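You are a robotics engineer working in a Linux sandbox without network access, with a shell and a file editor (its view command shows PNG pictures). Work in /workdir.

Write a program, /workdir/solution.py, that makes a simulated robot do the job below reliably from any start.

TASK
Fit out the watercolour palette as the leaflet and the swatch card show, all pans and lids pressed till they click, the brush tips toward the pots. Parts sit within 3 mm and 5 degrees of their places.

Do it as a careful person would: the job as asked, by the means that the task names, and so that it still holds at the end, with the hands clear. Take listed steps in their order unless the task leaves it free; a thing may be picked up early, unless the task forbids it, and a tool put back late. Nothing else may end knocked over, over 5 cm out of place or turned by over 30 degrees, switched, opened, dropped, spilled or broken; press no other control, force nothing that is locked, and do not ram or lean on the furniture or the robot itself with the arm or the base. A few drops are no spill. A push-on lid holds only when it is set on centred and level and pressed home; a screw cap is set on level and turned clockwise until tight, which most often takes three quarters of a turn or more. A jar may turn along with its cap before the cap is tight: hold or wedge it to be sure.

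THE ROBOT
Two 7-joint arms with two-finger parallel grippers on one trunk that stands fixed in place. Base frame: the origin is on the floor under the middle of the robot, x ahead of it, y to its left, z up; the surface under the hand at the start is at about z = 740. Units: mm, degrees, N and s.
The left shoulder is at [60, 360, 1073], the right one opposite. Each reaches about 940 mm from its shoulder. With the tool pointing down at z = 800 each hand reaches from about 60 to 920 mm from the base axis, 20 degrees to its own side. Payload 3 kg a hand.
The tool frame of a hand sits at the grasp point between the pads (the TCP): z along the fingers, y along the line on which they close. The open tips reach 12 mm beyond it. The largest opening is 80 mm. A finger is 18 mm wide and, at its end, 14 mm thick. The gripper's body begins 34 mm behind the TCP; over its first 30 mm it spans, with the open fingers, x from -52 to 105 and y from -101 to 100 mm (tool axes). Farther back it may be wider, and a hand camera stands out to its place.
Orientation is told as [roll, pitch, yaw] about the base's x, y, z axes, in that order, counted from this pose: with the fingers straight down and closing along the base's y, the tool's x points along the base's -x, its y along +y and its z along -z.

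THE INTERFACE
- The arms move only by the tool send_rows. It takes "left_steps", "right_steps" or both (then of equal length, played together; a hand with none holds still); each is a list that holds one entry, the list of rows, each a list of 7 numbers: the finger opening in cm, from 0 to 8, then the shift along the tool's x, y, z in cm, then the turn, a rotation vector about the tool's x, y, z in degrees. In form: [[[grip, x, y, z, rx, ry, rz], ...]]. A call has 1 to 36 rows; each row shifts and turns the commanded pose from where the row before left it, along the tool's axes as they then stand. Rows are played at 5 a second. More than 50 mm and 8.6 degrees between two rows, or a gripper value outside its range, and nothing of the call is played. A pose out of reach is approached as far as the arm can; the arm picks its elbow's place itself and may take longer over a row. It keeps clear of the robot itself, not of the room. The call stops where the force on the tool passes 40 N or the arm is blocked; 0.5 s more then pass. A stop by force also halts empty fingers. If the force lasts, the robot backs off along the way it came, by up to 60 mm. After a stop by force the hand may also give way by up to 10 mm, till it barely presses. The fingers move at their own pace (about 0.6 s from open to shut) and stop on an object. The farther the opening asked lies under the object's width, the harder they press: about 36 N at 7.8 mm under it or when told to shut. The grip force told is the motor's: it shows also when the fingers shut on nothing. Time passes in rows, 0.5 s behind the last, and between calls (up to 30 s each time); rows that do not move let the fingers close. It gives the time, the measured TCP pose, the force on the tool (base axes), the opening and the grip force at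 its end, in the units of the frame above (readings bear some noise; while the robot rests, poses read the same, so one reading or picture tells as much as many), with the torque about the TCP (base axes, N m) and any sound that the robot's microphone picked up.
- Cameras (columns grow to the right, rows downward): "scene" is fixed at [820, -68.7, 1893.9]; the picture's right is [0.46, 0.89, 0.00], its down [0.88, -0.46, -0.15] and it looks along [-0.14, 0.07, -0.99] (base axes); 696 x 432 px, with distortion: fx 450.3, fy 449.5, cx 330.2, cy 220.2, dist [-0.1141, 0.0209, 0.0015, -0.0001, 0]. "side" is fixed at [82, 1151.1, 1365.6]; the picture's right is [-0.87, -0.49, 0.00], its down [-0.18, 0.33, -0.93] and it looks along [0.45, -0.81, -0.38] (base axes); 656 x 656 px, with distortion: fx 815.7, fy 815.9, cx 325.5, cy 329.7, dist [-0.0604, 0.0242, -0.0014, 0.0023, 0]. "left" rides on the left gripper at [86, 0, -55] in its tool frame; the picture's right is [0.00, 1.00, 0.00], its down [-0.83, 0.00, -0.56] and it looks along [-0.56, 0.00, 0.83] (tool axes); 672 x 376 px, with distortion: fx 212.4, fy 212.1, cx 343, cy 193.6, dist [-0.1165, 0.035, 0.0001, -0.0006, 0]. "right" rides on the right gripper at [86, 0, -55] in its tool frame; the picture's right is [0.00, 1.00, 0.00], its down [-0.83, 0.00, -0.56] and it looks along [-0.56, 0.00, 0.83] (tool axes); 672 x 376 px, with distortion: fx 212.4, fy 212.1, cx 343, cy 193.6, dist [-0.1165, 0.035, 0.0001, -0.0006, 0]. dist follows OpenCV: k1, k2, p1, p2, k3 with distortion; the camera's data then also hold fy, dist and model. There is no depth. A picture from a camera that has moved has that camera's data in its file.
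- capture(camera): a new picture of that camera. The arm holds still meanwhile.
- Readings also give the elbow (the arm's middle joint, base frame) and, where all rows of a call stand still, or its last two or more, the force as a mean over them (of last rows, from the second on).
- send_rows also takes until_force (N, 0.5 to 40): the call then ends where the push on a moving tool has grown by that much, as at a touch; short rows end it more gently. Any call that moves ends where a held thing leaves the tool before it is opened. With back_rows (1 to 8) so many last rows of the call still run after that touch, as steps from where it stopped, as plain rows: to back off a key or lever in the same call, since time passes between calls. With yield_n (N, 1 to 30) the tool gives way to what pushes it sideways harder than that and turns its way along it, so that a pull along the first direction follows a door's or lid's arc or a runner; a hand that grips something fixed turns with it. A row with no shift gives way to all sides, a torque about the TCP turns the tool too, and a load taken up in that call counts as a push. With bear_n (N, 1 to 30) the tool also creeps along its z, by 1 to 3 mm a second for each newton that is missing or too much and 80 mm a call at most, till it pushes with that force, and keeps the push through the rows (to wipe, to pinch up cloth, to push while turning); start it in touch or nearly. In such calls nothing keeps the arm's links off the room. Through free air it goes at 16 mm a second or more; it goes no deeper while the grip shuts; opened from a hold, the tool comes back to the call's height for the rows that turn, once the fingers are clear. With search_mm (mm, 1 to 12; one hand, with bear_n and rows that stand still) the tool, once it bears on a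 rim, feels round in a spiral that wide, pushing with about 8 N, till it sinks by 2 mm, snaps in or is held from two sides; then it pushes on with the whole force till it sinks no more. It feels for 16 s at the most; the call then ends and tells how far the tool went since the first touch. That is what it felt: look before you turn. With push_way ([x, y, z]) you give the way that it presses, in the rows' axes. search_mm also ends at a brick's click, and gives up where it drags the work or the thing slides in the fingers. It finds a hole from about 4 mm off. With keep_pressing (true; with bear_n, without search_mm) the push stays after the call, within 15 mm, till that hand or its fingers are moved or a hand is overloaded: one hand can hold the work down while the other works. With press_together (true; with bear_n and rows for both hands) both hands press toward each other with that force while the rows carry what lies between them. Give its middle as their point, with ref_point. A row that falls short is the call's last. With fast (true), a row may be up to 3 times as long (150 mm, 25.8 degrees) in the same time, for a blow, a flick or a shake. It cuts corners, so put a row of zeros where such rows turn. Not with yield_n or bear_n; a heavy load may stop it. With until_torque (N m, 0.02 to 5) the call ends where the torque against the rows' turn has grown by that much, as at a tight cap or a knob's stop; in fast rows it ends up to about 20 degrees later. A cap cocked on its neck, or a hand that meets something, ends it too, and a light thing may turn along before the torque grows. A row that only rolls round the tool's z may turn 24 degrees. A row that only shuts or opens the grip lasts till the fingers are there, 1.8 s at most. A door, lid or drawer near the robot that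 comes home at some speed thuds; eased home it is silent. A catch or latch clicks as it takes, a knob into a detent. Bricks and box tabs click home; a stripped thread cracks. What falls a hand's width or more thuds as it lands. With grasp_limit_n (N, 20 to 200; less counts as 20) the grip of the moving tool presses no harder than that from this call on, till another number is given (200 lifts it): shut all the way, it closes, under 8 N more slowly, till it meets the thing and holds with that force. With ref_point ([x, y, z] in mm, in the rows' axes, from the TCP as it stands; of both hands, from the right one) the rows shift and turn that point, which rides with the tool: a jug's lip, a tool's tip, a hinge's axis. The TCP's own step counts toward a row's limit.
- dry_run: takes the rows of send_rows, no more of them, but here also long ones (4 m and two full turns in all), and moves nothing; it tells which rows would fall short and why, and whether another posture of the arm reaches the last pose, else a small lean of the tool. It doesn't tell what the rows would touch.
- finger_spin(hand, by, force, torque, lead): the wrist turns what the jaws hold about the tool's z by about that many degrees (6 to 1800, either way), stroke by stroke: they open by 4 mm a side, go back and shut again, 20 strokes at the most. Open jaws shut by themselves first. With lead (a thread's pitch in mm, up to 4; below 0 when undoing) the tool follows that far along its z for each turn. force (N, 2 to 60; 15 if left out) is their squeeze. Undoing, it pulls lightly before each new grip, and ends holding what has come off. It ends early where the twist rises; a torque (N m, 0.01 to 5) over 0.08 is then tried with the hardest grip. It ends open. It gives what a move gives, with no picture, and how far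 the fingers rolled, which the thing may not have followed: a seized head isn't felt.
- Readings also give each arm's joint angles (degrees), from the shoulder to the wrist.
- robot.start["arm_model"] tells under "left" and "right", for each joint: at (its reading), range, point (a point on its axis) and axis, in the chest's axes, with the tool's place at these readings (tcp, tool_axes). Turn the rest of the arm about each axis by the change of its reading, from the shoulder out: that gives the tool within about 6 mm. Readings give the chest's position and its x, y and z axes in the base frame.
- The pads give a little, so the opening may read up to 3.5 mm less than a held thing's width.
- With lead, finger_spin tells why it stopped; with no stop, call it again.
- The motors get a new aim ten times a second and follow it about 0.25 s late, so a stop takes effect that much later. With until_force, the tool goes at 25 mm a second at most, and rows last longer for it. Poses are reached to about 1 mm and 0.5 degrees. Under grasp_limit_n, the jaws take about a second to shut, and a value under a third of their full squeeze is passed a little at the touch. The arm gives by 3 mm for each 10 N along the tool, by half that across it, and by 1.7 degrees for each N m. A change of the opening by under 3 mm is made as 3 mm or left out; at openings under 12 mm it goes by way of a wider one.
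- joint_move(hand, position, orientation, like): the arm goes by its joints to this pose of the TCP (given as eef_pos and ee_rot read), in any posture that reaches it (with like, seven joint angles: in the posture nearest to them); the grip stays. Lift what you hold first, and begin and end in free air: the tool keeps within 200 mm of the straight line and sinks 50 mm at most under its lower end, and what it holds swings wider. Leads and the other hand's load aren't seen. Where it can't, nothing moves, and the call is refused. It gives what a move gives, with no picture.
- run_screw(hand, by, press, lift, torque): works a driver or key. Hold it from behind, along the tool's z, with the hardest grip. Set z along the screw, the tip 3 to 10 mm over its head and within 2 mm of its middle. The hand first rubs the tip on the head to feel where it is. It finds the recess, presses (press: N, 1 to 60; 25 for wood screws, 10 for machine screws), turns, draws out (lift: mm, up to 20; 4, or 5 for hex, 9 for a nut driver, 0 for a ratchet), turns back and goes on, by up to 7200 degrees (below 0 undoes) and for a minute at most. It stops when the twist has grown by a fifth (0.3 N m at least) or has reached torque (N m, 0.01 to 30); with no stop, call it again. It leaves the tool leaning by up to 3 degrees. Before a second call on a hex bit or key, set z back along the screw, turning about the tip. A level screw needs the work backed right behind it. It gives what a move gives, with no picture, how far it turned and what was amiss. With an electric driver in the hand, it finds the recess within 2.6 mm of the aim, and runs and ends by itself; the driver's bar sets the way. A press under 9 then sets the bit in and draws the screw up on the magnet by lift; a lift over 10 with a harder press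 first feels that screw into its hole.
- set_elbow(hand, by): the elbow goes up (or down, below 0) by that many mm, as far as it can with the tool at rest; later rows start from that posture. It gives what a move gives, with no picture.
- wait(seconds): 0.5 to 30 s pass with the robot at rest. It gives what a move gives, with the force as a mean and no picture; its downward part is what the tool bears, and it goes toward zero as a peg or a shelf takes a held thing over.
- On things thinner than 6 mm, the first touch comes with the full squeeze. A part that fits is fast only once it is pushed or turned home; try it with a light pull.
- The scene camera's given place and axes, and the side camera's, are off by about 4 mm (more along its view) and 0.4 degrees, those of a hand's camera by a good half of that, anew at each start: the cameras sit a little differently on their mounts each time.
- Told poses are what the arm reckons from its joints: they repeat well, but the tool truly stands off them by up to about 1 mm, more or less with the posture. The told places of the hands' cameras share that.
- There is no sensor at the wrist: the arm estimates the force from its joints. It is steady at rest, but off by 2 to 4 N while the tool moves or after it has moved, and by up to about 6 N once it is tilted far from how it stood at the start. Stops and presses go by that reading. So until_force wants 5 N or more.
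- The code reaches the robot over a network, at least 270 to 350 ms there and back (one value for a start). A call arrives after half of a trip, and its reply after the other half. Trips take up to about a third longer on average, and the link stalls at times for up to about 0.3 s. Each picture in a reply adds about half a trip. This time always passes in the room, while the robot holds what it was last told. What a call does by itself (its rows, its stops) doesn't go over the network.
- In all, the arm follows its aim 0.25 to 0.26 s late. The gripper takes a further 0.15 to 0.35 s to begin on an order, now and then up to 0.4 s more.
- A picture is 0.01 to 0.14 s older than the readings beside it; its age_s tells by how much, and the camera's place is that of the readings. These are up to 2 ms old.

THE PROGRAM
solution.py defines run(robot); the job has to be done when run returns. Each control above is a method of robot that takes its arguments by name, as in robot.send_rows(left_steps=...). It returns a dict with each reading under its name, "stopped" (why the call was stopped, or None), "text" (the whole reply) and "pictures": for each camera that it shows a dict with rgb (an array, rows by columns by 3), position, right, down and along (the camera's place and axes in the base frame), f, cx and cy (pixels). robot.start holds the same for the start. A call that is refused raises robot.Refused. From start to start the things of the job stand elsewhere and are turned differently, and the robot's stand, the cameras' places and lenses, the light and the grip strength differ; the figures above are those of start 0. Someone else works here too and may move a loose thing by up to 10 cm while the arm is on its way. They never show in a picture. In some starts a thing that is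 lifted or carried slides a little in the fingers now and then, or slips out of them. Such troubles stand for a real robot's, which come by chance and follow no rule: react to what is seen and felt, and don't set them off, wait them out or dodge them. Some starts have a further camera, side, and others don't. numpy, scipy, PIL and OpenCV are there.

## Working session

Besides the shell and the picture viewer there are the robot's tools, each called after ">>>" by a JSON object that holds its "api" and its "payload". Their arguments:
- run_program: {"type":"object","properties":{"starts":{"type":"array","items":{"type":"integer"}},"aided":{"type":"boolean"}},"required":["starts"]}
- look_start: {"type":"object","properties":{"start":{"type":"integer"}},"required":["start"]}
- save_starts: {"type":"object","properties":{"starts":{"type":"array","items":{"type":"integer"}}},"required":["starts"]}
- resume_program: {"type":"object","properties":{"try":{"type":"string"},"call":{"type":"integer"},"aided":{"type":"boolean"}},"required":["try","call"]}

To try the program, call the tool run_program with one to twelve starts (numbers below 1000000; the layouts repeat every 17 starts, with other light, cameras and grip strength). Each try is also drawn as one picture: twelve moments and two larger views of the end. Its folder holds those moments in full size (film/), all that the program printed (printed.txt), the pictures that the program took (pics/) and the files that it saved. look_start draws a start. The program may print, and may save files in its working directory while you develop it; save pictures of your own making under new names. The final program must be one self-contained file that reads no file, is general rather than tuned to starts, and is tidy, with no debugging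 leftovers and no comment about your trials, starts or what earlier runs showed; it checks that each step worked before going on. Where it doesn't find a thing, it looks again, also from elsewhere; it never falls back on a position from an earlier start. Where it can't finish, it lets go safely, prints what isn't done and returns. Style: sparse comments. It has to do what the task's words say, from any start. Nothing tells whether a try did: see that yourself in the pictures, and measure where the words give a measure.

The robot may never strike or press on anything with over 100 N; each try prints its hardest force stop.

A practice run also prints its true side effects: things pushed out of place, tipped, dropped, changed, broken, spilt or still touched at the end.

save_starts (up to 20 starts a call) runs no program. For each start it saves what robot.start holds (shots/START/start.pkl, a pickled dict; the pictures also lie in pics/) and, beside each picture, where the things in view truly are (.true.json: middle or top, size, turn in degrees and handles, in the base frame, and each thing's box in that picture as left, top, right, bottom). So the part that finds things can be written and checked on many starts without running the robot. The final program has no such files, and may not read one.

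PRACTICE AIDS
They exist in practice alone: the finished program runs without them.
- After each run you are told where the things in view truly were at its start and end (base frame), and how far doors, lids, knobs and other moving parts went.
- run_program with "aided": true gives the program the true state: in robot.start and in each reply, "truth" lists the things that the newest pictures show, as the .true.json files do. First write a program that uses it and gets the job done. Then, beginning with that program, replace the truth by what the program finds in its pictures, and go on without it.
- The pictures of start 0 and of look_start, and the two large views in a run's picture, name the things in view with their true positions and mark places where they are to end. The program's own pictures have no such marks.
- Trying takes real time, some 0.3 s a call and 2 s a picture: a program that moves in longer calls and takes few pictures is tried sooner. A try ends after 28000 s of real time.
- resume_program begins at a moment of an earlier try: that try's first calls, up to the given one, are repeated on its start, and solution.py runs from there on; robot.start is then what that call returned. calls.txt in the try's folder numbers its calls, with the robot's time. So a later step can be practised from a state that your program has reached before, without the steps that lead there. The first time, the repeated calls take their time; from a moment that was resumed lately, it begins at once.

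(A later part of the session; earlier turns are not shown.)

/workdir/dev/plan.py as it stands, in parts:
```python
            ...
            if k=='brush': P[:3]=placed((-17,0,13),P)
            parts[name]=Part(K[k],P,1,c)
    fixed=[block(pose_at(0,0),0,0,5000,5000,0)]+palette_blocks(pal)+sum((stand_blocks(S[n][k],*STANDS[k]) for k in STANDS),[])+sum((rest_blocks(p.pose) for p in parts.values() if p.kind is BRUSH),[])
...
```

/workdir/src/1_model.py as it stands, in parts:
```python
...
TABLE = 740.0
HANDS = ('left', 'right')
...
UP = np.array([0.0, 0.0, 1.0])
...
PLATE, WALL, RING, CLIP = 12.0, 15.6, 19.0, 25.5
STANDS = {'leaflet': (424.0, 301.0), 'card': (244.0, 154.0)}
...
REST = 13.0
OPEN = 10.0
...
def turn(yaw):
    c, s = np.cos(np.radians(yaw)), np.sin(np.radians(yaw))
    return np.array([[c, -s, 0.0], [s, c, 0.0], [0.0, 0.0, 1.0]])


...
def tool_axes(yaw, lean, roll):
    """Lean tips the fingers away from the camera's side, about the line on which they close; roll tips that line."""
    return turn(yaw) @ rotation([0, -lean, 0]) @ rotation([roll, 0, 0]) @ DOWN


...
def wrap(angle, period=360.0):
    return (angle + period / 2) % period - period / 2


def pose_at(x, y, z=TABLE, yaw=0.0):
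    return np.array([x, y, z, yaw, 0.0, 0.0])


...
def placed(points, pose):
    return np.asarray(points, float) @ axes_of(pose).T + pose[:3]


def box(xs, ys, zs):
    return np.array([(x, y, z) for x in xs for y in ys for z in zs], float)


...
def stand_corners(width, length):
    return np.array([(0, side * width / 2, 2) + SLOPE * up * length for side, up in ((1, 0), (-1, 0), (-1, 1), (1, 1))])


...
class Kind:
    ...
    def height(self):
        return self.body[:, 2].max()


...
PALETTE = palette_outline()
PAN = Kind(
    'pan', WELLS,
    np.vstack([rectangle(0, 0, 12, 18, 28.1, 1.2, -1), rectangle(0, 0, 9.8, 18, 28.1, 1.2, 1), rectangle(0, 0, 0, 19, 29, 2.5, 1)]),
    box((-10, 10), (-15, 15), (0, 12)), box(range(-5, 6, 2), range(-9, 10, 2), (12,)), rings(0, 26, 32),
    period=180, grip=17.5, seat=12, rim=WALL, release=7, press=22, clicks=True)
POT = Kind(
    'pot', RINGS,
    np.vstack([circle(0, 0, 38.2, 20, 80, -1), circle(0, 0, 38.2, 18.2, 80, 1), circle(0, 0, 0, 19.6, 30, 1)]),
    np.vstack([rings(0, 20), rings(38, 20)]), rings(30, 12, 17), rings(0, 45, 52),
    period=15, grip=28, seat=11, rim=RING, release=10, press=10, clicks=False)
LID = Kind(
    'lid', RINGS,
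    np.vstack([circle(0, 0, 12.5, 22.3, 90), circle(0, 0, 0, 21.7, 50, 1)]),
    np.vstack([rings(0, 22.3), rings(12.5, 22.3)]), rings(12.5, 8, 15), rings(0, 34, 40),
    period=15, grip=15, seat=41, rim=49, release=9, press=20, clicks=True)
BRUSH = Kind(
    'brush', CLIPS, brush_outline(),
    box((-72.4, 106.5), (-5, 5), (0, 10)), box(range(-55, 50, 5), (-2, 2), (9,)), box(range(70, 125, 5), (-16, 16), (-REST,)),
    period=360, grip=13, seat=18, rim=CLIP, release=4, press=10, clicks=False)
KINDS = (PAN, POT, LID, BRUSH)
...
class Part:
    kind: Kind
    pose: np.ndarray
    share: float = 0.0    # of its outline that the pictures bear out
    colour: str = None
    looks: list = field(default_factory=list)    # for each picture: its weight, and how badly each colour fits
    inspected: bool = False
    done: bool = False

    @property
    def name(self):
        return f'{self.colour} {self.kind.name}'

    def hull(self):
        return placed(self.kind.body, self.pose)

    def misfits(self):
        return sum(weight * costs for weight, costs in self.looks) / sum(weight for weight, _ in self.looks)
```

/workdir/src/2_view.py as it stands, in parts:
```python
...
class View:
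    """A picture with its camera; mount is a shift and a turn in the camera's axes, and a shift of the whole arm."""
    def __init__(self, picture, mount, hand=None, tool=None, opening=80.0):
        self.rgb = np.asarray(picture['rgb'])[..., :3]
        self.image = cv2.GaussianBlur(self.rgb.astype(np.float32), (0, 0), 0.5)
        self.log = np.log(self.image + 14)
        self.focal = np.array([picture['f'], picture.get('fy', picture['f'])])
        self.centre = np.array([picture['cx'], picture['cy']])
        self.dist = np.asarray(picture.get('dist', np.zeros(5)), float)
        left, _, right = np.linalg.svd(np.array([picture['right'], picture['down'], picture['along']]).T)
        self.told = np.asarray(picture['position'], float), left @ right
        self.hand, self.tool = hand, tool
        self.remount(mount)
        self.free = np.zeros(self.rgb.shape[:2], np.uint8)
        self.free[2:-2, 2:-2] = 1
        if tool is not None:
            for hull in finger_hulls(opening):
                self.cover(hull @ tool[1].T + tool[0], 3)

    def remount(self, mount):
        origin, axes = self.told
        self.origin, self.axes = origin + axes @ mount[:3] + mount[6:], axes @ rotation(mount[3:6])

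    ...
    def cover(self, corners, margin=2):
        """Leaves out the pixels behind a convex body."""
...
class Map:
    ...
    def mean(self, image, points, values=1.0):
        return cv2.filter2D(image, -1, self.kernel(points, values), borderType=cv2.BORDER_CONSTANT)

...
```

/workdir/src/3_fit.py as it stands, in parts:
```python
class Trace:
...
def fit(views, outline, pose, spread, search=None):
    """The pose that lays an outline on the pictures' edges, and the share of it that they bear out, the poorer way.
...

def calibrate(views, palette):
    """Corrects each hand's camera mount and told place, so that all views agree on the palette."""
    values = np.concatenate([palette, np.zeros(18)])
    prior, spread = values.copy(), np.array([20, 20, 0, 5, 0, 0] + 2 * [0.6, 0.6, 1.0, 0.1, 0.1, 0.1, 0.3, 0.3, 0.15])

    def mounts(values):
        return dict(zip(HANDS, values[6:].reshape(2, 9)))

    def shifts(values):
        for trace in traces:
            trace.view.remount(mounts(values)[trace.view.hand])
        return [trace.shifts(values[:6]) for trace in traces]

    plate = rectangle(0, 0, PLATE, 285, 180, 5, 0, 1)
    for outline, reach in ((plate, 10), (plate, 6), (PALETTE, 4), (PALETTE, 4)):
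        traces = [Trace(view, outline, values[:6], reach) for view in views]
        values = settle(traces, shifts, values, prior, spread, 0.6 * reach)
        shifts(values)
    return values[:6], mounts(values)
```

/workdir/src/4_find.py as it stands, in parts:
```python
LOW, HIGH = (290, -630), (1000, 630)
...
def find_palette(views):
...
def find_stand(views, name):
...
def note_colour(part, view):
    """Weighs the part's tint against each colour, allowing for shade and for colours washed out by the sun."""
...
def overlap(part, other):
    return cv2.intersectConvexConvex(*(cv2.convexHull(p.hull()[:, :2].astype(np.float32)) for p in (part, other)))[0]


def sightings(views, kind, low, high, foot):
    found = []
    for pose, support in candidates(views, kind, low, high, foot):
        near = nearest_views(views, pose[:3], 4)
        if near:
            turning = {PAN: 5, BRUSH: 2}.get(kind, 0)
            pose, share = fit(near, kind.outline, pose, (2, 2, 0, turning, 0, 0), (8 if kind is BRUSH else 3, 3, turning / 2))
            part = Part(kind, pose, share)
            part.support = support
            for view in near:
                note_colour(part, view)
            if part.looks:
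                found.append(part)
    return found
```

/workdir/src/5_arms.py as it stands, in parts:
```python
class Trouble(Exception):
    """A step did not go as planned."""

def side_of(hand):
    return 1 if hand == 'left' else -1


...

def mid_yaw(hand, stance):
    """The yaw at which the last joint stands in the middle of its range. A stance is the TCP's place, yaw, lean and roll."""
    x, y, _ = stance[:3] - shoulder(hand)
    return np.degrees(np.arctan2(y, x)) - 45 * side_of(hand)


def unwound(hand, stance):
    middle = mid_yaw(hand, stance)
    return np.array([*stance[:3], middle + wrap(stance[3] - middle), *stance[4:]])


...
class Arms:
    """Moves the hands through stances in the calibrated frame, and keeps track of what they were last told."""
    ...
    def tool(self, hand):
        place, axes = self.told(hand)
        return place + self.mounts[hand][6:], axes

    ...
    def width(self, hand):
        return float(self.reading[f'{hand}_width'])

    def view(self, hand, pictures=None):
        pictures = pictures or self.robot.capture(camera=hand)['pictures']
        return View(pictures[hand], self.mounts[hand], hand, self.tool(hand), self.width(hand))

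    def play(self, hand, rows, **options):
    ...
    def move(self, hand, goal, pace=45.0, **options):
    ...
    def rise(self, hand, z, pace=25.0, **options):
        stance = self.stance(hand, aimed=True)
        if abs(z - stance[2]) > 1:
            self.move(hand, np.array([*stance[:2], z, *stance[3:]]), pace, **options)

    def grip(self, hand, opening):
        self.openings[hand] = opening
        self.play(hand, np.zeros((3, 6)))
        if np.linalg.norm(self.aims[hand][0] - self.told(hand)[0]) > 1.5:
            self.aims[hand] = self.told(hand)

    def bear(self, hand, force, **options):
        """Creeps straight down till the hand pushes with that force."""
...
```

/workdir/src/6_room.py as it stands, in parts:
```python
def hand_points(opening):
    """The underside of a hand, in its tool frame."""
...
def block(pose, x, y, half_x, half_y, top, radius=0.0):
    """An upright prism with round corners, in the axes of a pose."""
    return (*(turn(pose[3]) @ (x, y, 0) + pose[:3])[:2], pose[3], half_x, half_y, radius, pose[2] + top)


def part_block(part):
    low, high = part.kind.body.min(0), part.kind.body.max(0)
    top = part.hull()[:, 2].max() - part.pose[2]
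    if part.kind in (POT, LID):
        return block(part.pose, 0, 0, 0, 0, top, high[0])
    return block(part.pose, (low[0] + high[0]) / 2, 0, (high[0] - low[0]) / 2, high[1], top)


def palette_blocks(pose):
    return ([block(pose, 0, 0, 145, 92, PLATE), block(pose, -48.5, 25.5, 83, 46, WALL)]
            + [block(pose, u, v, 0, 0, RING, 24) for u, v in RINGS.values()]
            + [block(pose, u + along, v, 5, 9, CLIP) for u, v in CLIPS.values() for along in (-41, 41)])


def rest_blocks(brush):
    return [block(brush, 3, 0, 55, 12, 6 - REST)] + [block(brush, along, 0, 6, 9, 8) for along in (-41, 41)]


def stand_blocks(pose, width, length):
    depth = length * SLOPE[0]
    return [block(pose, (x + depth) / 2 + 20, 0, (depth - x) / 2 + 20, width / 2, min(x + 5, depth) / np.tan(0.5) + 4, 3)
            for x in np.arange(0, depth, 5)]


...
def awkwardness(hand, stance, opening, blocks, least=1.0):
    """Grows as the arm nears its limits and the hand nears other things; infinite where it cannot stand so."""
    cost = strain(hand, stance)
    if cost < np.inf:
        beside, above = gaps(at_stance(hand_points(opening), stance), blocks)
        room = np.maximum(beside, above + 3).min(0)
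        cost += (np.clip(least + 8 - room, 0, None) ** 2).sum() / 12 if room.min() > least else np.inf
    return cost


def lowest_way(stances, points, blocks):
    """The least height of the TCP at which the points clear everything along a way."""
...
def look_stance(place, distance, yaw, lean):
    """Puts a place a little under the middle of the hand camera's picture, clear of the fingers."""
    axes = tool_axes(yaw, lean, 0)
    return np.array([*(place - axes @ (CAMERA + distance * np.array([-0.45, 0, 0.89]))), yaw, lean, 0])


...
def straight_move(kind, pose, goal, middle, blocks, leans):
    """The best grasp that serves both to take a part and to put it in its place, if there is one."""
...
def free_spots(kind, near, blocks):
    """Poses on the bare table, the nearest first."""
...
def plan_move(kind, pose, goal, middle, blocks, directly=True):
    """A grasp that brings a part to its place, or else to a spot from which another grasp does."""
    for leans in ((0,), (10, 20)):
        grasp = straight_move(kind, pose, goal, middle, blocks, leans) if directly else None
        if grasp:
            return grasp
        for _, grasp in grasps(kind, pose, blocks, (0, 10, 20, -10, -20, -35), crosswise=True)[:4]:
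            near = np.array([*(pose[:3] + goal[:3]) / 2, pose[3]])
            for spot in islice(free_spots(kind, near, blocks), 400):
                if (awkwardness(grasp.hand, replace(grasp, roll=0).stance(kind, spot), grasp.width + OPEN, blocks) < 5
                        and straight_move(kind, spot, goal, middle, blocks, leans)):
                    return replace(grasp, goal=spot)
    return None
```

```bash
cd /workdir; python - <<'E'
s=open('src/6_room.py').read()
s=s.replace("room = np.maximum(beside, above + 3).min(0)","room = np.maximum(beside, 2.5 * above + 1.5).min(0)")
s=s.replace('''    for leans in ((0,), (10, 20)):
        grasp = straight_move(kind, pose, goal, middle, blocks, leans) if directly else None''','''    for leans in ((0, 10, -10, 20) if kind is BRUSH else (0,), (10, 20)):
        grasp = straight_move(kind, pose, goal, middle, blocks, leans) if directly else None''')
open('src/6_room.py','w').write(s)
s=open('src/5_arms.py').read()
s=s.replace('''    def view(self, hand, pictures=None):
        pictures = pictures or self.robot.capture(camera=hand)['pictures']
        return View(pictures[hand], self.mounts[hand], hand, self.tool(hand), self.width(hand))
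''','''    def picture(self, camera):
        return self.robot.capture(camera=camera)['pictures'][camera]

    def view(self, hand, picture=None, wider=0.0):
        return View(picture or self.picture(hand), self.mounts[hand], hand, self.tool(hand), self.width(hand) + wider)
''')
open('src/5_arms.py','w').write(s)
s=open('src/2_view.py').read()
s=s.replace("self.hand, self.tool = hand, tool\n","self.hand = hand\n        self.call = picture.get('call')  #D\n")
open('src/2_view.py','w').write(s)
s=open('src/4_find.py').read()
s=s.replace('''            part = Part(kind, pose, share)
            part.support = support
            for view in near:
                note_colour(part, view)
            if part.looks:
                found.append(part)
    return found
''','''            part = Part(kind, pose)
            for view in near:
                note_colour(part, view)
            if part.looks:
                found.append((support + share - 0.04 * part.misfits().min(), part))
                part.dbg = np.round([support, share, part.misfits().min()], 2)  #D
    return sorted(found, key=lambda f: -f[0])


''').replace('''def sightings(views, kind, low, high, foot):
''','''def sightings(views, kind, low, high, foot):
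    """What looks like a part of this kind, each with how sure that is, the surest first."""
''')
open('src/4_find.py','w').write(s)
s=open('src/1_model.py').read()
s=s.replace("    share: float = 0.0    # of its outline that the pictures bear out\n","")
open('src/1_model.py','w').write(s)
E
sed -i 's/Part(K\[k\],P,1,c)/Part(K[k],P,c)/' dev/plan.py
cat > src/7_bench.py <<'E'
class Bench:
    """What is known of the table, and the ways to learn more."""

    def __init__(self, robot):
        self.arms = Arms(robot)
        self.palette, self.stands, self.parts = None, [], []
        self.fixtures = [block(pose_at(0, 0), 0, 0, 5000, 5000, 0)]

    def blocks(self, *but):
        palette = [] if self.palette is None else palette_blocks(self.palette)
        return np.array(self.fixtures + palette + [part_block(p) for p in self.parts if p not in but])

    def travel(self, hand, goal, load=None):
        """Goes up, over and down; load is the part in the hand. The other hand gets out of the way first."""
        arms = self.arms
        for other in HANDS:
            if other != hand and abs(arms.stance(other)[1]) < 500:
                self.fly(other, parked(other))
        self.fly(hand, goal, load)

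    def fly(self, hand, goal, load=None):
        arms = self.arms
        start, goal = arms.stance(hand, aimed=True), unwound(hand, goal)
        points = hand_points(max(arms.openings[hand], arms.width(hand)))
        if load:
            place, axes = arms.tool(hand)
            points = np.vstack([points, (placed(load.kind.outline[::4, :3] * (1, 1, 0), load.pose) - place) @ axes])
        blocks = np.vstack([self.blocks(load), block(pose_at(0, 0), 0, 0, 5000, 5000, POT.height)])
        ways = [[start, goal]] + [[start, *(np.array([min(s[0], x), *s[1:]]) for s in (start, goal)), goal] for x in (700, 620)]
        heights = [max(lowest_way(way, points, blocks), min(start[2], goal[2])) for way in ways]
        best = int(np.argmin(np.array(heights) + (0, 25, 40)))
        if start[2] < heights[best]:
            arms.rise(hand, heights[best])
        for stance in ways[best][1:]:
            arms.move(hand, np.array([*stance[:2], max(goal[2], heights[best]), *stance[3:]]), 35 if load else 48)
        arms.rise(hand, goal[2])

    def look_at(self, place, distance, yaw, hands=HANDS):
        """A view of a place from as steeply above, and from as near to that yaw, as a hand can get."""
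        blocks, options = np.vstack([self.blocks(), block(pose_at(0, 0), 0, 0, 5000, 5000, POT.height)]), []
        for hand, turned, lean, farther in product(hands, range(-150, 181, 30), (-20, -5, 10, 25), (0, 50)):
            stance = look_stance(np.array([*place[:2], TABLE + 12]), distance + farther, yaw + turned, lean)
            cost = awkwardness(hand, stance, 80, blocks, 10) + abs(turned) / 30 + lean / 5 + farther / 20
            options.append((cost + abs(place[1] - self.arms.stance(hand)[1]) / 300, hand, stance))
        cost, hand, stance = min(options, key=lambda o: o[0])
        if cost == np.inf:
            return []
        self.arms.openings[hand] = 80.0
        self.travel(hand, stance)
        return [self.arms.view(hand)]

    def survey(self):
        arms = self.arms
        first = [arms.view(hand, arms.robot.start['pictures'][hand]) for hand in HANDS]
        views = []
        for hand in HANDS:
            arms.openings[hand] = 80.0
            for x, y in ((480, 130), (630, 130), (630, 390), (480, 390)):
                self.travel(hand, np.array([x, y * side_of(hand), 920, 0, -15, 0]))
                views.append(arms.view(hand))
        self.fly(hand, parked(hand))
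        scene = View(arms.picture('scene'), np.zeros(9))
        self.palette, share = find_palette(views)
        note('palette', self.palette, share)  #D
        if share < 0.2:
            raise Trouble('the palette is not to be seen')
        self.calibrate(views, first)
        for name, size in STANDS.items():
            pose, share = find_stand([scene] + first + views, name)
            note(name, pose, share)  #D
            if share < 0.25:
                raise Trouble(f'the {name} is not to be seen')
            self.stands.append(placed(stand_corners(*size), pose))
            self.fixtures += stand_blocks(pose, *size)
            self.hide([scene] + first + views, palette=False)
        for hand in HANDS:
            for yaw in (70, -90, -170):
                views += self.look_at(self.palette, 200, yaw * side_of(hand), (hand,))
        self.calibrate(views)
        for y in (-460, -240, -20, 200, 420):
            views += self.look_at((790, y), 240, 90 if y < 0 else -90)
        self.take_in(views, LOW, HIGH)

    def calibrate(self, views, others=()):
        self.palette, change = calibrate(views, self.palette, self.arms.mounts)
        self.arms.mounts = change
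        for view in (*views, *others):
            view.remount(change[view.hand])
        note('calibrated', self.palette, *change.values())  #D

    def hide(self, views, palette=True):
        for view in views:
            for corners in self.stands + palette * [placed(box((-145, 145), (-92, 92), (0, PLATE)), self.palette)]:
                view.cover(corners)

    def of_kind(self, kind):
        return [part for part in self.parts if part.kind is kind]

    def lacking(self, kind):
        return len(kind.places) - len(self.of_kind(kind))

    def take_in(self, views, low, high):
        """Adds the parts that are lacking from what these views show of a piece of the table."""
        self.hide(views)
        for kind in (BRUSH, POT, LID, PAN):
            found = sightings(views, kind, low, high, TABLE + REST * (kind is BRUSH)) if self.lacking(kind) else []
            for sureness, part in found:
                clash = any(overlap(part, other) > 20 for other in self.parts)
                if not clash: note('  seen', kind.name, part.pose[:4], round(float(sureness), 2), part.dbg, self.lacking(kind))  #D
                if not clash and self.lacking(kind) and sureness > 0.3 and (sureness > 0.85 or self.inspect(part)):
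                    self.parts.append(part)
            self.assign(kind)
        brushes = [part.pose for part in self.of_kind(BRUSH) if not part.done]
        for pose in brushes + [np.array([*np.mean(brushes, 0)[:3], *brushes[0][3:]])] if brushes else ():
            self.fixtures += rest_blocks(pose)

    def confirm(self, part, views, search=None, spread=(2, 2, 0)):
        """Fits a part anew; tells whether the pictures bear it out."""
        turning = 0 if part.kind in (POT, LID) else 4
        pose, share = fit(views, part.kind.outline, part.pose, (*spread, turning, 0, 0), search and (search, search, turning))
        note('    confirm', part.name, [v.call for v in views], pose[:4], 'moved', (pose - part.pose)[:4], round(share, 2))  #D
        if share < 0.25:
            return False
        part.pose = pose
        note_colour(part, views[-1])
        return True

    def inspect(self, part):
        """Two close looks from different sides."""
        part.inspected = True
        views = [view for turned in (-50, 50) for view in self.look_at(part.pose, 150, turned)]
        there = bool(views) and self.confirm(part, views, 4)
        if there:
            note_colour(part, views[0])
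        return there

    def assign(self, kind):
        """Gives the loose parts of a kind the colours that fit best all in all; returns the table of misfits."""
        parts = [part for part in self.of_kind(kind) if not part.done]
        taken = [part.colour for part in self.of_kind(kind) if part.done]
        costs = np.array([part.misfits() for part in parts]).reshape(len(parts), len(kind.places)) + [1e3 * (c in taken) for c in kind.places]
        for i, j in zip(*linear_sum_assignment(costs)):
            parts[i].colour = list(kind.places)[j]
        return parts, costs

    def settle_colours(self, kind):
        """Looks closely at each part whose colour could be swapped for another's at little cost."""
        while True:
            parts, costs = self.assign(kind)
            rows, columns = linear_sum_assignment(costs)
            doubts = []
            for i, j in zip(rows, columns):
                barred = costs.copy()
                barred[i, j] = 1e3
                doubts.append(barred[linear_sum_assignment(barred)].sum() - costs[rows, columns].sum())
            note('colours', [(p.colour, round(float(c), 1), round(float(d), 1)) for p, c, d in zip(parts, costs[rows, columns], doubts)])  #D
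            unsure = [part for part, margin in zip(parts, doubts) if margin < 3 and not part.inspected]
            if not unsure:
                return
            if not self.inspect(unsure[0]):
                self.lose(unsure[0])

    def lose(self, part, place=None):
        """Looks for a part that is not where it was, round that place and then all over the table."""
        place = part.pose[:2] if place is None else place[:2]
        note('LOST', part.name, place)  #D
        self.parts.remove(part)
        views = [view for yaw in (-60, 60) for view in self.look_at(place, 240, yaw)]
        self.take_in(views, np.maximum(place - 230, LOW), np.minimum(place + 230, HIGH))
        self.complete()

    def complete(self):
        for yaw in (60, -60):
            if any(map(self.lacking, KINDS)):
                places = [(x, y) for y in (-450, -150, 150, 450) for x in (420, 610, 800)]
                self.take_in([view for place in places for view in self.look_at(place, 230, yaw)], LOW, HIGH)


E
cat > src/8_job.py <<'E'
class Job(Bench):
    """Brings the parts to their places."""

    def __init__(self, robot):
        super().__init__(robot)
        self.grasp = self.held = self.offset = None

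    def home(self, part, palette=None):
        palette = self.palette if palette is None else palette
        return pose_at(*placed((*part.kind.places[part.colour], part.kind.seat), palette), palette[3])

    def pick(self, part, grasp):
        arms, hand, kind, colour = self.arms, grasp.hand, part.kind, part.colour
        arms.openings[hand] = grasp.width + OPEN
        self.travel(hand, raised(grasp.stance(kind, part.pose), 85))
        views = [arms.view(hand)]
        if not self.confirm(part, views, 5):
            raise Gone(part)
        self.assign(kind)
        if part.colour != colour:
            raise Trouble('it is of another colour')
        stance = grasp.stance(kind, part.pose)
        arms.move(hand, raised(stance, kind.height - kind.grip + 22))
        arms.move(hand, stance, 10, until_force=12)
        views.append(arms.view(hand))
        if not self.confirm(part, views, None, (2, 2, 0.7)):
            raise Gone(part)
        stance = unwound(hand, grasp.stance(kind, part.pose))
        if np.abs((stance - arms.stance(hand))[:4] / (1.5, 1.5, 0.8, 2)).max() > 1:
            arms.move(hand, stance)
        arms.grip(hand, 0)
        note('    gripped', arms.width(hand), arms.reading[f'{hand}_finger_force'])  #D
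        if abs(arms.width(hand) - grasp.width + 1) > 2.5:
            raise Gone(part)
        place, axes = arms.tool(hand)
        self.grasp, self.held = grasp, part
        self.offset = (part.pose[:3] + UP * kind.height / 2 - place) @ axes
        note('    offset', self.offset)  #D
        self.offset[1] = 0

    def held_pose(self):
        place, axes = self.arms.tool(self.grasp.hand)
        foot = place + axes @ self.offset - UP * self.held.kind.height / 2
        return pose_at(*foot, self.arms.stance(self.grasp.hand)[3] - self.grasp.turn)

    def holding_at(self, pose, foot=None):
        """The stance in which the held part has that pose, or stands over it with its foot at that height."""
        angles = pose[3] + self.grasp.turn, self.grasp.lean, 0.0
        middle = np.array([*pose[:2], (pose[2] if foot is None else foot) + self.held.kind.height / 2])
        return np.array([*(middle - tool_axes(*angles) @ self.offset), *angles])

    def carry(self, pose, foot):
        self.held.pose = self.held_pose()
        self.travel(self.grasp.hand, self.holding_at(pose, foot), self.held)

    def look_past(self):
        """A view of the palette past the held part."""
        arms, hand, part = self.arms, self.grasp.hand, self.held
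        picture = arms.picture(hand)
        part.pose = self.held_pose()
        pose, share = fit([arms.view(hand, picture, 8)], part.kind.outline, part.pose, (1.5, 1.5, 0, 2 * (part.kind in (PAN, BRUSH)), 0, 0))
        shift = (pose[:3] - part.pose[:3]) @ arms.tool(hand)[1]
        note('    in hand', picture.get('call'), shift, round(pose[3] - part.pose[3], 2), round(share, 2))  #D
        view = arms.view(hand, picture)
        for other in self.parts:
            view.cover(other.hull())
        return view, shift

    def refit(self, views, search=None):
        pose, share = fit(views, PALETTE, self.palette, (2, 2, 1, 1, 0.1, 0.1), search)
        note('    palette', [v.call for v in views], pose, round(share, 2))  #D
        if share < 0.2:
            raise Trouble('the palette has moved')
        self.palette = pose_at(*pose[:2], TABLE, pose[3])
        for part in self.parts:
            if part.done:
                part.pose = self.home(part)
        return pose

    def aim(self, views):
        """Where the held part is to go, by these views."""
        part = self.held
        palette = self.refit(views, (4, 4, 1) if len(views) == 1 else None)
        goal = self.home(part, palette)
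        goal[3] += part.kind.period * round(wrap(self.grasp.goal[3] - goal[3]) / part.kind.period)
        return goal

    def put_in(self):
        arms, hand, part, kind = self.arms, self.grasp.hand, self.held, self.held.kind
        self.carry(self.grasp.goal, TABLE + max(47, kind.rim + 22))
        views = [self.look_past()[0]]
        for attempt in range(3):
            goal = self.aim(views)
            hover = goal[2] - kind.seat + kind.rim + 2.5
            arms.move(hand, self.holding_at(goal, hover), 15)
            view, shift = self.look_past()
            views = [views[0], view]
            self.offset += np.clip(shift, -1, 1) * (0.5, 0.5, 0)
            goal = self.aim(views)
            arms.move(hand, self.holding_at(goal, hover - 1), 15)
            arms.clicked = False
            arms.bear(hand, 7)
            note('    first', part.name, 'off', (self.held_pose() - goal)[:3] @ turn(arms.stance(hand)[3]))  #D
            if self.held_pose()[2] > goal[2] + 1.8:
                arms.bear(hand, 10, search_mm=3)
                note('    searched', (self.held_pose() - goal)[:3] @ turn(arms.stance(hand)[3]))  #D
            if self.held_pose()[2] < goal[2] + 1.8:
                break
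            arms.rise(hand, self.holding_at(goal, hover + 3)[2])
        else:
            raise Trouble('it does not go in')
        if kind.clicks and not arms.clicked:
            arms.bear(hand, kind.press)
        note('    pressed', part.name, arms.clicked, 'off', (self.held_pose() - goal)[:3] @ turn(arms.stance(hand)[3]))  #D
        self.let_go(kind.release)
        part.pose = goal
        if kind.clicks and not arms.clicked:
            self.press(part)
        part.done = arms.clicked or not kind.clicks

    def press(self, part):
        """Presses a part home with the shut fingertips."""
        arms, hand = self.arms, self.grasp.hand
        stance = self.grasp.stance(part.kind, part.pose)
        stance[2] = part.pose[2] + part.kind.height + 18
        arms.grip(hand, 0)
        arms.move(hand, stance)
        for force in (20, 32):
            if not arms.clicked:
                arms.bear(hand, force)
        arms.rise(hand, stance[2] + 25)

    def let_go(self, wider):
        arms, hand, part = self.arms, self.grasp.hand, self.held
        part.pose, self.held = self.held_pose(), None
        arms.grip(hand, self.grasp.width + wider)
        arms.rise(hand, part.pose[2] + part.kind.height + 35, 15)

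    def set_down(self, pose):
        part = self.held
        self.carry(pose, TABLE + 47)
        self.arms.move(self.grasp.hand, self.holding_at(pose, TABLE + 5), 20)
        self.arms.bear(self.grasp.hand, 6)
        self.let_go(OPEN)
        part.pose[2] = TABLE

    def recover(self, trouble):
        """Frees the hand after a step has failed, and finds again what is not where it was."""
        arms, part = self.arms, self.held
        note('TROUBLE', repr(trouble))  #D
        if part and arms.width(self.grasp.hand) > self.grasp.width - 4 and 'left the tool' not in str(trouble):
            self.set_down(next(free_spots(part.kind, self.held_pose(), self.blocks(part))))
        elif part:
            place, self.held = self.held_pose(), None
            self.lose(part, place)
        elif isinstance(trouble, Gone):
            arms.grip(self.hand, self.grasp_width)
            self.lose(trouble.args[0])

    def step(self, kind, colour):
        """One move of a part toward its place; tells whether it is there."""
        self.complete()
        part = next((p for p in self.of_kind(kind) if p.colour == colour), None)
        if part is None or part.done:
            return part is not None
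        beneath = [p for p in self.of_kind(POT) if kind is LID and p.colour == colour]
        grasp = plan_move(kind, part.pose, self.home(part), self.palette[:3], self.blocks(part, *beneath))
        note('STEP', part.name, self.arms.reading['clock'], grasp)  #D
        if grasp is None:
            raise Trouble('there is no way to take it')
        self.hand, self.grasp_width = grasp.hand, grasp.width + OPEN
        self.pick(part, grasp)
        if grasp.goal[2] > TABLE:
            self.put_in()
        else:
            self.set_down(grasp.goal)
        return part.done

    def fit_out(self):
        self.survey()
        self.complete()
        for kind in KINDS:
            self.settle_colours(kind)
        for kind in KINDS:
            for colour in kind.places:
                for _ in range(6):
                    try:
                        if self.step(kind, colour):
                            break
                    except Trouble as trouble:
                        self.recover(trouble)
        for yaw in (-60, 60):
            self.look_at(self.palette, 190, yaw)
        for hand in HANDS:
            self.fly(hand, parked(hand))


def run(robot):
    robot = recorded(robot)  #D
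    job = Job(robot)
    job.fit_out()
    note('END', [p.name for p in job.parts if not p.done], len(job.parts), job.arms.reading['clock'])  #D
E
cat > dev/devhead.py <<'E'


import pickle, time
np.set_printoptions(suppress=True, linewidth=200, precision=2)
LOG = []


def note(*a):
    with open('log.txt', 'a') as f: print(*a, file=f)
    if str(a[0]).startswith(('TROUBLE', 'END', 'LOST')): print(*(str(x)[:110] for x in a))


def note_call(arms, hand, options):
    extra = [l[:250] for l in arms.reading['text'].split('\n') if not l.startswith(('left', 'right', 'clock', 'chest', 'stops so'))]
    if extra: note('      reply', arms.robot.n, extra)


class recorded:
    def __init__(s, robot):
        s.robot, s.start, s.Refused, s.n = robot, robot.start, robot.Refused, 0
        s.keep('start', {}, robot.start)

    def keep(s, name, kw, r):
        for p in r.get('pictures', {}).values(): p['call'] = s.n
        light = {**r, 'pictures': {c: {k: v for k, v in p.items() if k != 'rgb'} for c, p in r.get('pictures', {}).items()}}
        with open('rec.pkl', 'ab') as f: pickle.dump((s.n, name, kw, light), f)

    def __getattr__(s, name):
        def call(**kw):
            r = getattr(s.robot, name)(**kw); s.n += 1; s.keep(name, kw, r)
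            return r
        return call
E
cat > build.sh <<'E'
#!/bin/sh
# dev build (with logging) unless "final" is given
cd /workdir
if [ "$1" = final ]; then cat src/[0-9]*.py | grep -v '#D$' > ${2:-solution.py}; else cat src/[0-9]*.py dev/devhead.py > solution.py; fi
python -m py_compile ${2:-solution.py}
E
chmod +x build.sh
python - <<'E'
s=open('/workdir/src/5_arms.py').read()
s=s.replace('''def side_of(hand):''','''class Gone(Trouble):
    """A part is not where it was."""


def side_of(hand):''').replace('''def mid_yaw(''','''def parked(hand):
    return np.array([400.0, 520.0 * side_of(hand), 950.0, 0.0, 0.0, 0.0])


def raised(stance, by):
    return stance + (0, 0, by, 0, 0, 0)


def mid_yaw(''')
open('/workdir/src/5_arms.py','w').write(s)
s=open('/workdir/src/3_fit.py').read()
s=s.replace('''def calibrate(views, palette):''','''def calibrate(views, palette, known):''').replace('''    values = np.concatenate([palette, np.zeros(18)])
    prior, spread = values.copy(), np''','''    values, prior = np.concatenate([palette, *known.values()]), np.concatenate([palette, np.zeros(18)])
    spread = np''').replace('''    for outline, reach in ((plate, 10),''','''    for outline, reach in ((plate, 10),''')
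s+='\n\n' if not s.endswith('\n\n\n') else ''
open('/workdir/src/3_fit.py','w').write(s)
E
./build.sh; tail -c 200 src/3_fit.py | cat -A | tail -5
```

```text
        values = settle(traces, shifts, values, prior, spread, 0.6 * reach)$
        shifts(values)$
    return values[:6], mounts(values)$
$
$
```

```bash
cd /workdir; python - <<'E'
s=open('/workdir/src/7_bench.py').read()
s=s.replace('''        arms = self.arms
        for other in HANDS:
            if other != hand and abs(arms.stance(other)[1]) < 500:
''','''        for other in HANDS:
            if other != hand and np.linalg.norm(self.arms.stance(other) - parked(other)) > 20:
''')
open('/workdir/src/7_bench.py','w').write(s)
E
./build.sh
```

```text
(no output)
```

>>> {"api": "run_program", "payload": {"starts": [0]}}

```text
start 0: the program crashed; ended at 552 s after 342 calls; force stops 0; side effects: none; picture: runs/010_start0/film.png
truly, at the start (base frame, mm): watercolour palette middle [590.0, 0.0, 753.0], turned -90.0 degrees; water pot middle [863.0, -423.0, 759.0], turned -87.0 degrees; water pot middle [684.0, -297.0, 759.0], turned -107.0 degrees; watercolour brush middle [757.0, 202.0, 758.0], turned -87.0 degrees; watercolour brush middle [717.0, 200.0, 758.0], turned -87.0 degrees; watercolour pan middle [425.0, -430.0, 746.0], turned 0.0 degrees; watercolour pan middle [450.0, 211.0, 746.0], turned 143.0 degrees; watercolour pan middle [577.0, -331.0, 746.0], turned 92.0 degrees; watercolour pan middle [550.0, 244.0, 746.0], turned -2.0 degrees; watercolour pan middle [693.0, 336.0, 746.0], turned 76.0 degrees; watercolour pan middle [515.0, -189.0, 746.0], turned 40.0 degrees; watercolour pan middle [719.0, 60.0, 746.0], turned 159.0 degrees; watercolour pan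 middle [738.0, -172.0, 746.0], turned -7.0 degrees; watercolour pan middle [484.0, -270.0, 746.0], turned -156.0 degrees; watercolour pan middle [411.0, -14.0, 746.0], turned 172.0 degrees; watercolour pan middle [463.0, 105.0, 746.0], turned 172.0 degrees
truly, at the end (base frame, mm): watercolour palette middle [582.0, -3.0, 753.0], turned -88.0 degrees; water pot middle [863.0, -423.0, 759.0], turned -87.0 degrees; water pot middle [684.0, -297.0, 759.0], turned -107.0 degrees; watercolour brush middle [757.0, 202.0, 758.0], turned -87.0 degrees; watercolour brush middle [717.0, 200.0, 758.0], turned -87.0 degrees; watercolour pan middle [630.0, 114.0, 757.0], turned 91.0 degrees; watercolour pan middle [631.0, 87.0, 757.0], turned 91.0 degrees; watercolour pan middle [632.0, 60.0, 757.0], turned 93.0 degrees; watercolour pan middle [730.0, -1.0, 746.0], turned -88.0 degrees; watercolour pan middle [693.0, 336.0, 746.0], turned 76.0 degrees; watercolour pan middle [515.0, -189.0, 746.0], turned 40.0 degrees; watercolour pan middle [719.0, 60.0, 746.0], turned 159.0 degrees; watercolour pan middle [738.0, -172.0, 746.0], turned -7.0 degrees; watercolour pan middle [484.0, -270.0, 746.0], turned -156.0 degrees; watercolour pan middle [411.0, -14.0, 746.0], turned 172.0 degrees; watercolour pan middle [463.0, 105.0, 746.0], turned 172.0 degrees
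30.91,   0.  ],
       [ -0.  , -32.  ,   0.  ],
       [  8.28, -30.91,   0.  ],
       [ 16.  , -27.71,   0.  ],
       [ 22.63, -22.63,   0.  ],
       [ 27.71, -16.  ,   0.  ],
       [ 30.91,  -8.28,   0.  ]]), period=180, grip=17.5, seat=12, rim=15.6, release=7, press=22, clicks=True), pose=array([730.51,  -0.02, 740.  , -87.9 ,   0.  ,   0.  ]), colour='pink', looks=[(np.float64(0.6924831921147105), array([10.69,  9.8 ,  6.75,  0.47,  8.61, 11.19, 11.73, 11.3 ,  9.04,  8.55,  9.58,  9.4 ])), (np.float64(0.6207305858081632), array([11.42, 10.48,  7.44,  0.46,  8.93, 11.86, 12.49, 11.94,  9.32,  8.79,  9.78,  9.57])), (np.float64(0.5552900556603755), array([10.89,  9.99,  6.89,  0.24,  8.75, 11.4 , 11.95, 11.5 ,  9.17,  8.68,  9.71,  9.53])), (np.float64(0.5092580405593492), array([ 9.28,  8.45,  5.62,  0.46,  7.58,  9.81, 10.26,  9.91,  7.87,  7.51,  8.49,  8.37])), (1.0, array([10.9 ,  9.99,  6.94,  0.39,  8.61, 11.37, 11.96, 11.48,  9.05,  8.56,  9.54,  9.36])), (1.0, array([10.5 ,  9.5 ,  6.51,  0.94,  8.26, 11.13, 11.75, 11.04,  8.01,  7.44,  8.54,  8.39]))], inspected=False, done=False)

During handling of the above exception, another exception occurred:

Traceback (most recent call last):
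  File "solution.py", line 1225, in run
    job.fit_out()
    ~~~~~~~~~~~^^
  File "solution.py", line 1215, in fit_out
    self.recover(trouble)
    ~~~~~~~~~~~~^^^^^^^^^
  File "solution.py", line 1182, in recover
    self.lose(trouble.args[0])
    ~~~~~~~~~^^^^^^^^^^^^^^^^^
  File "solution.py", line 1014, in lose
    views = [view for yaw in (-60, 60) for view in self.look_at(place, 240, yaw)]
                                                   ~~~~~~~~~~~~^^^^^^^^^^^^^^^^^
  File "solution.py", line 895, in look_at
    self.travel(hand, stance)
    ~~~~~~~~~~~^^^^^^^^^^^^^^
  File "solution.py", line 865, in travel
    self.fly(hand, goal, load)
    ~~~~~~~~^^^^^^^^^^^^^^^^^^
  File "solution.py", line 881, in fly
    arms.move(hand, np.array([*stance[:2], max(goal[2], heights[best]), *stance[3:]]), 35 if load else 48)
    ~~~~~~~~~^^^^^^^^^^^^^^^^^^^^^^^^^^^^^^^^^^^^^^^^^^^^^^^^^^^^^^^^^^^^^^^^^^^^^^^^^^^^^^^^^^^^^^^^^^^^^
  File "solution.py", line 677, in move
    raise Trouble('the hand fell short')
<run_path>.Trouble: the hand fell short
```

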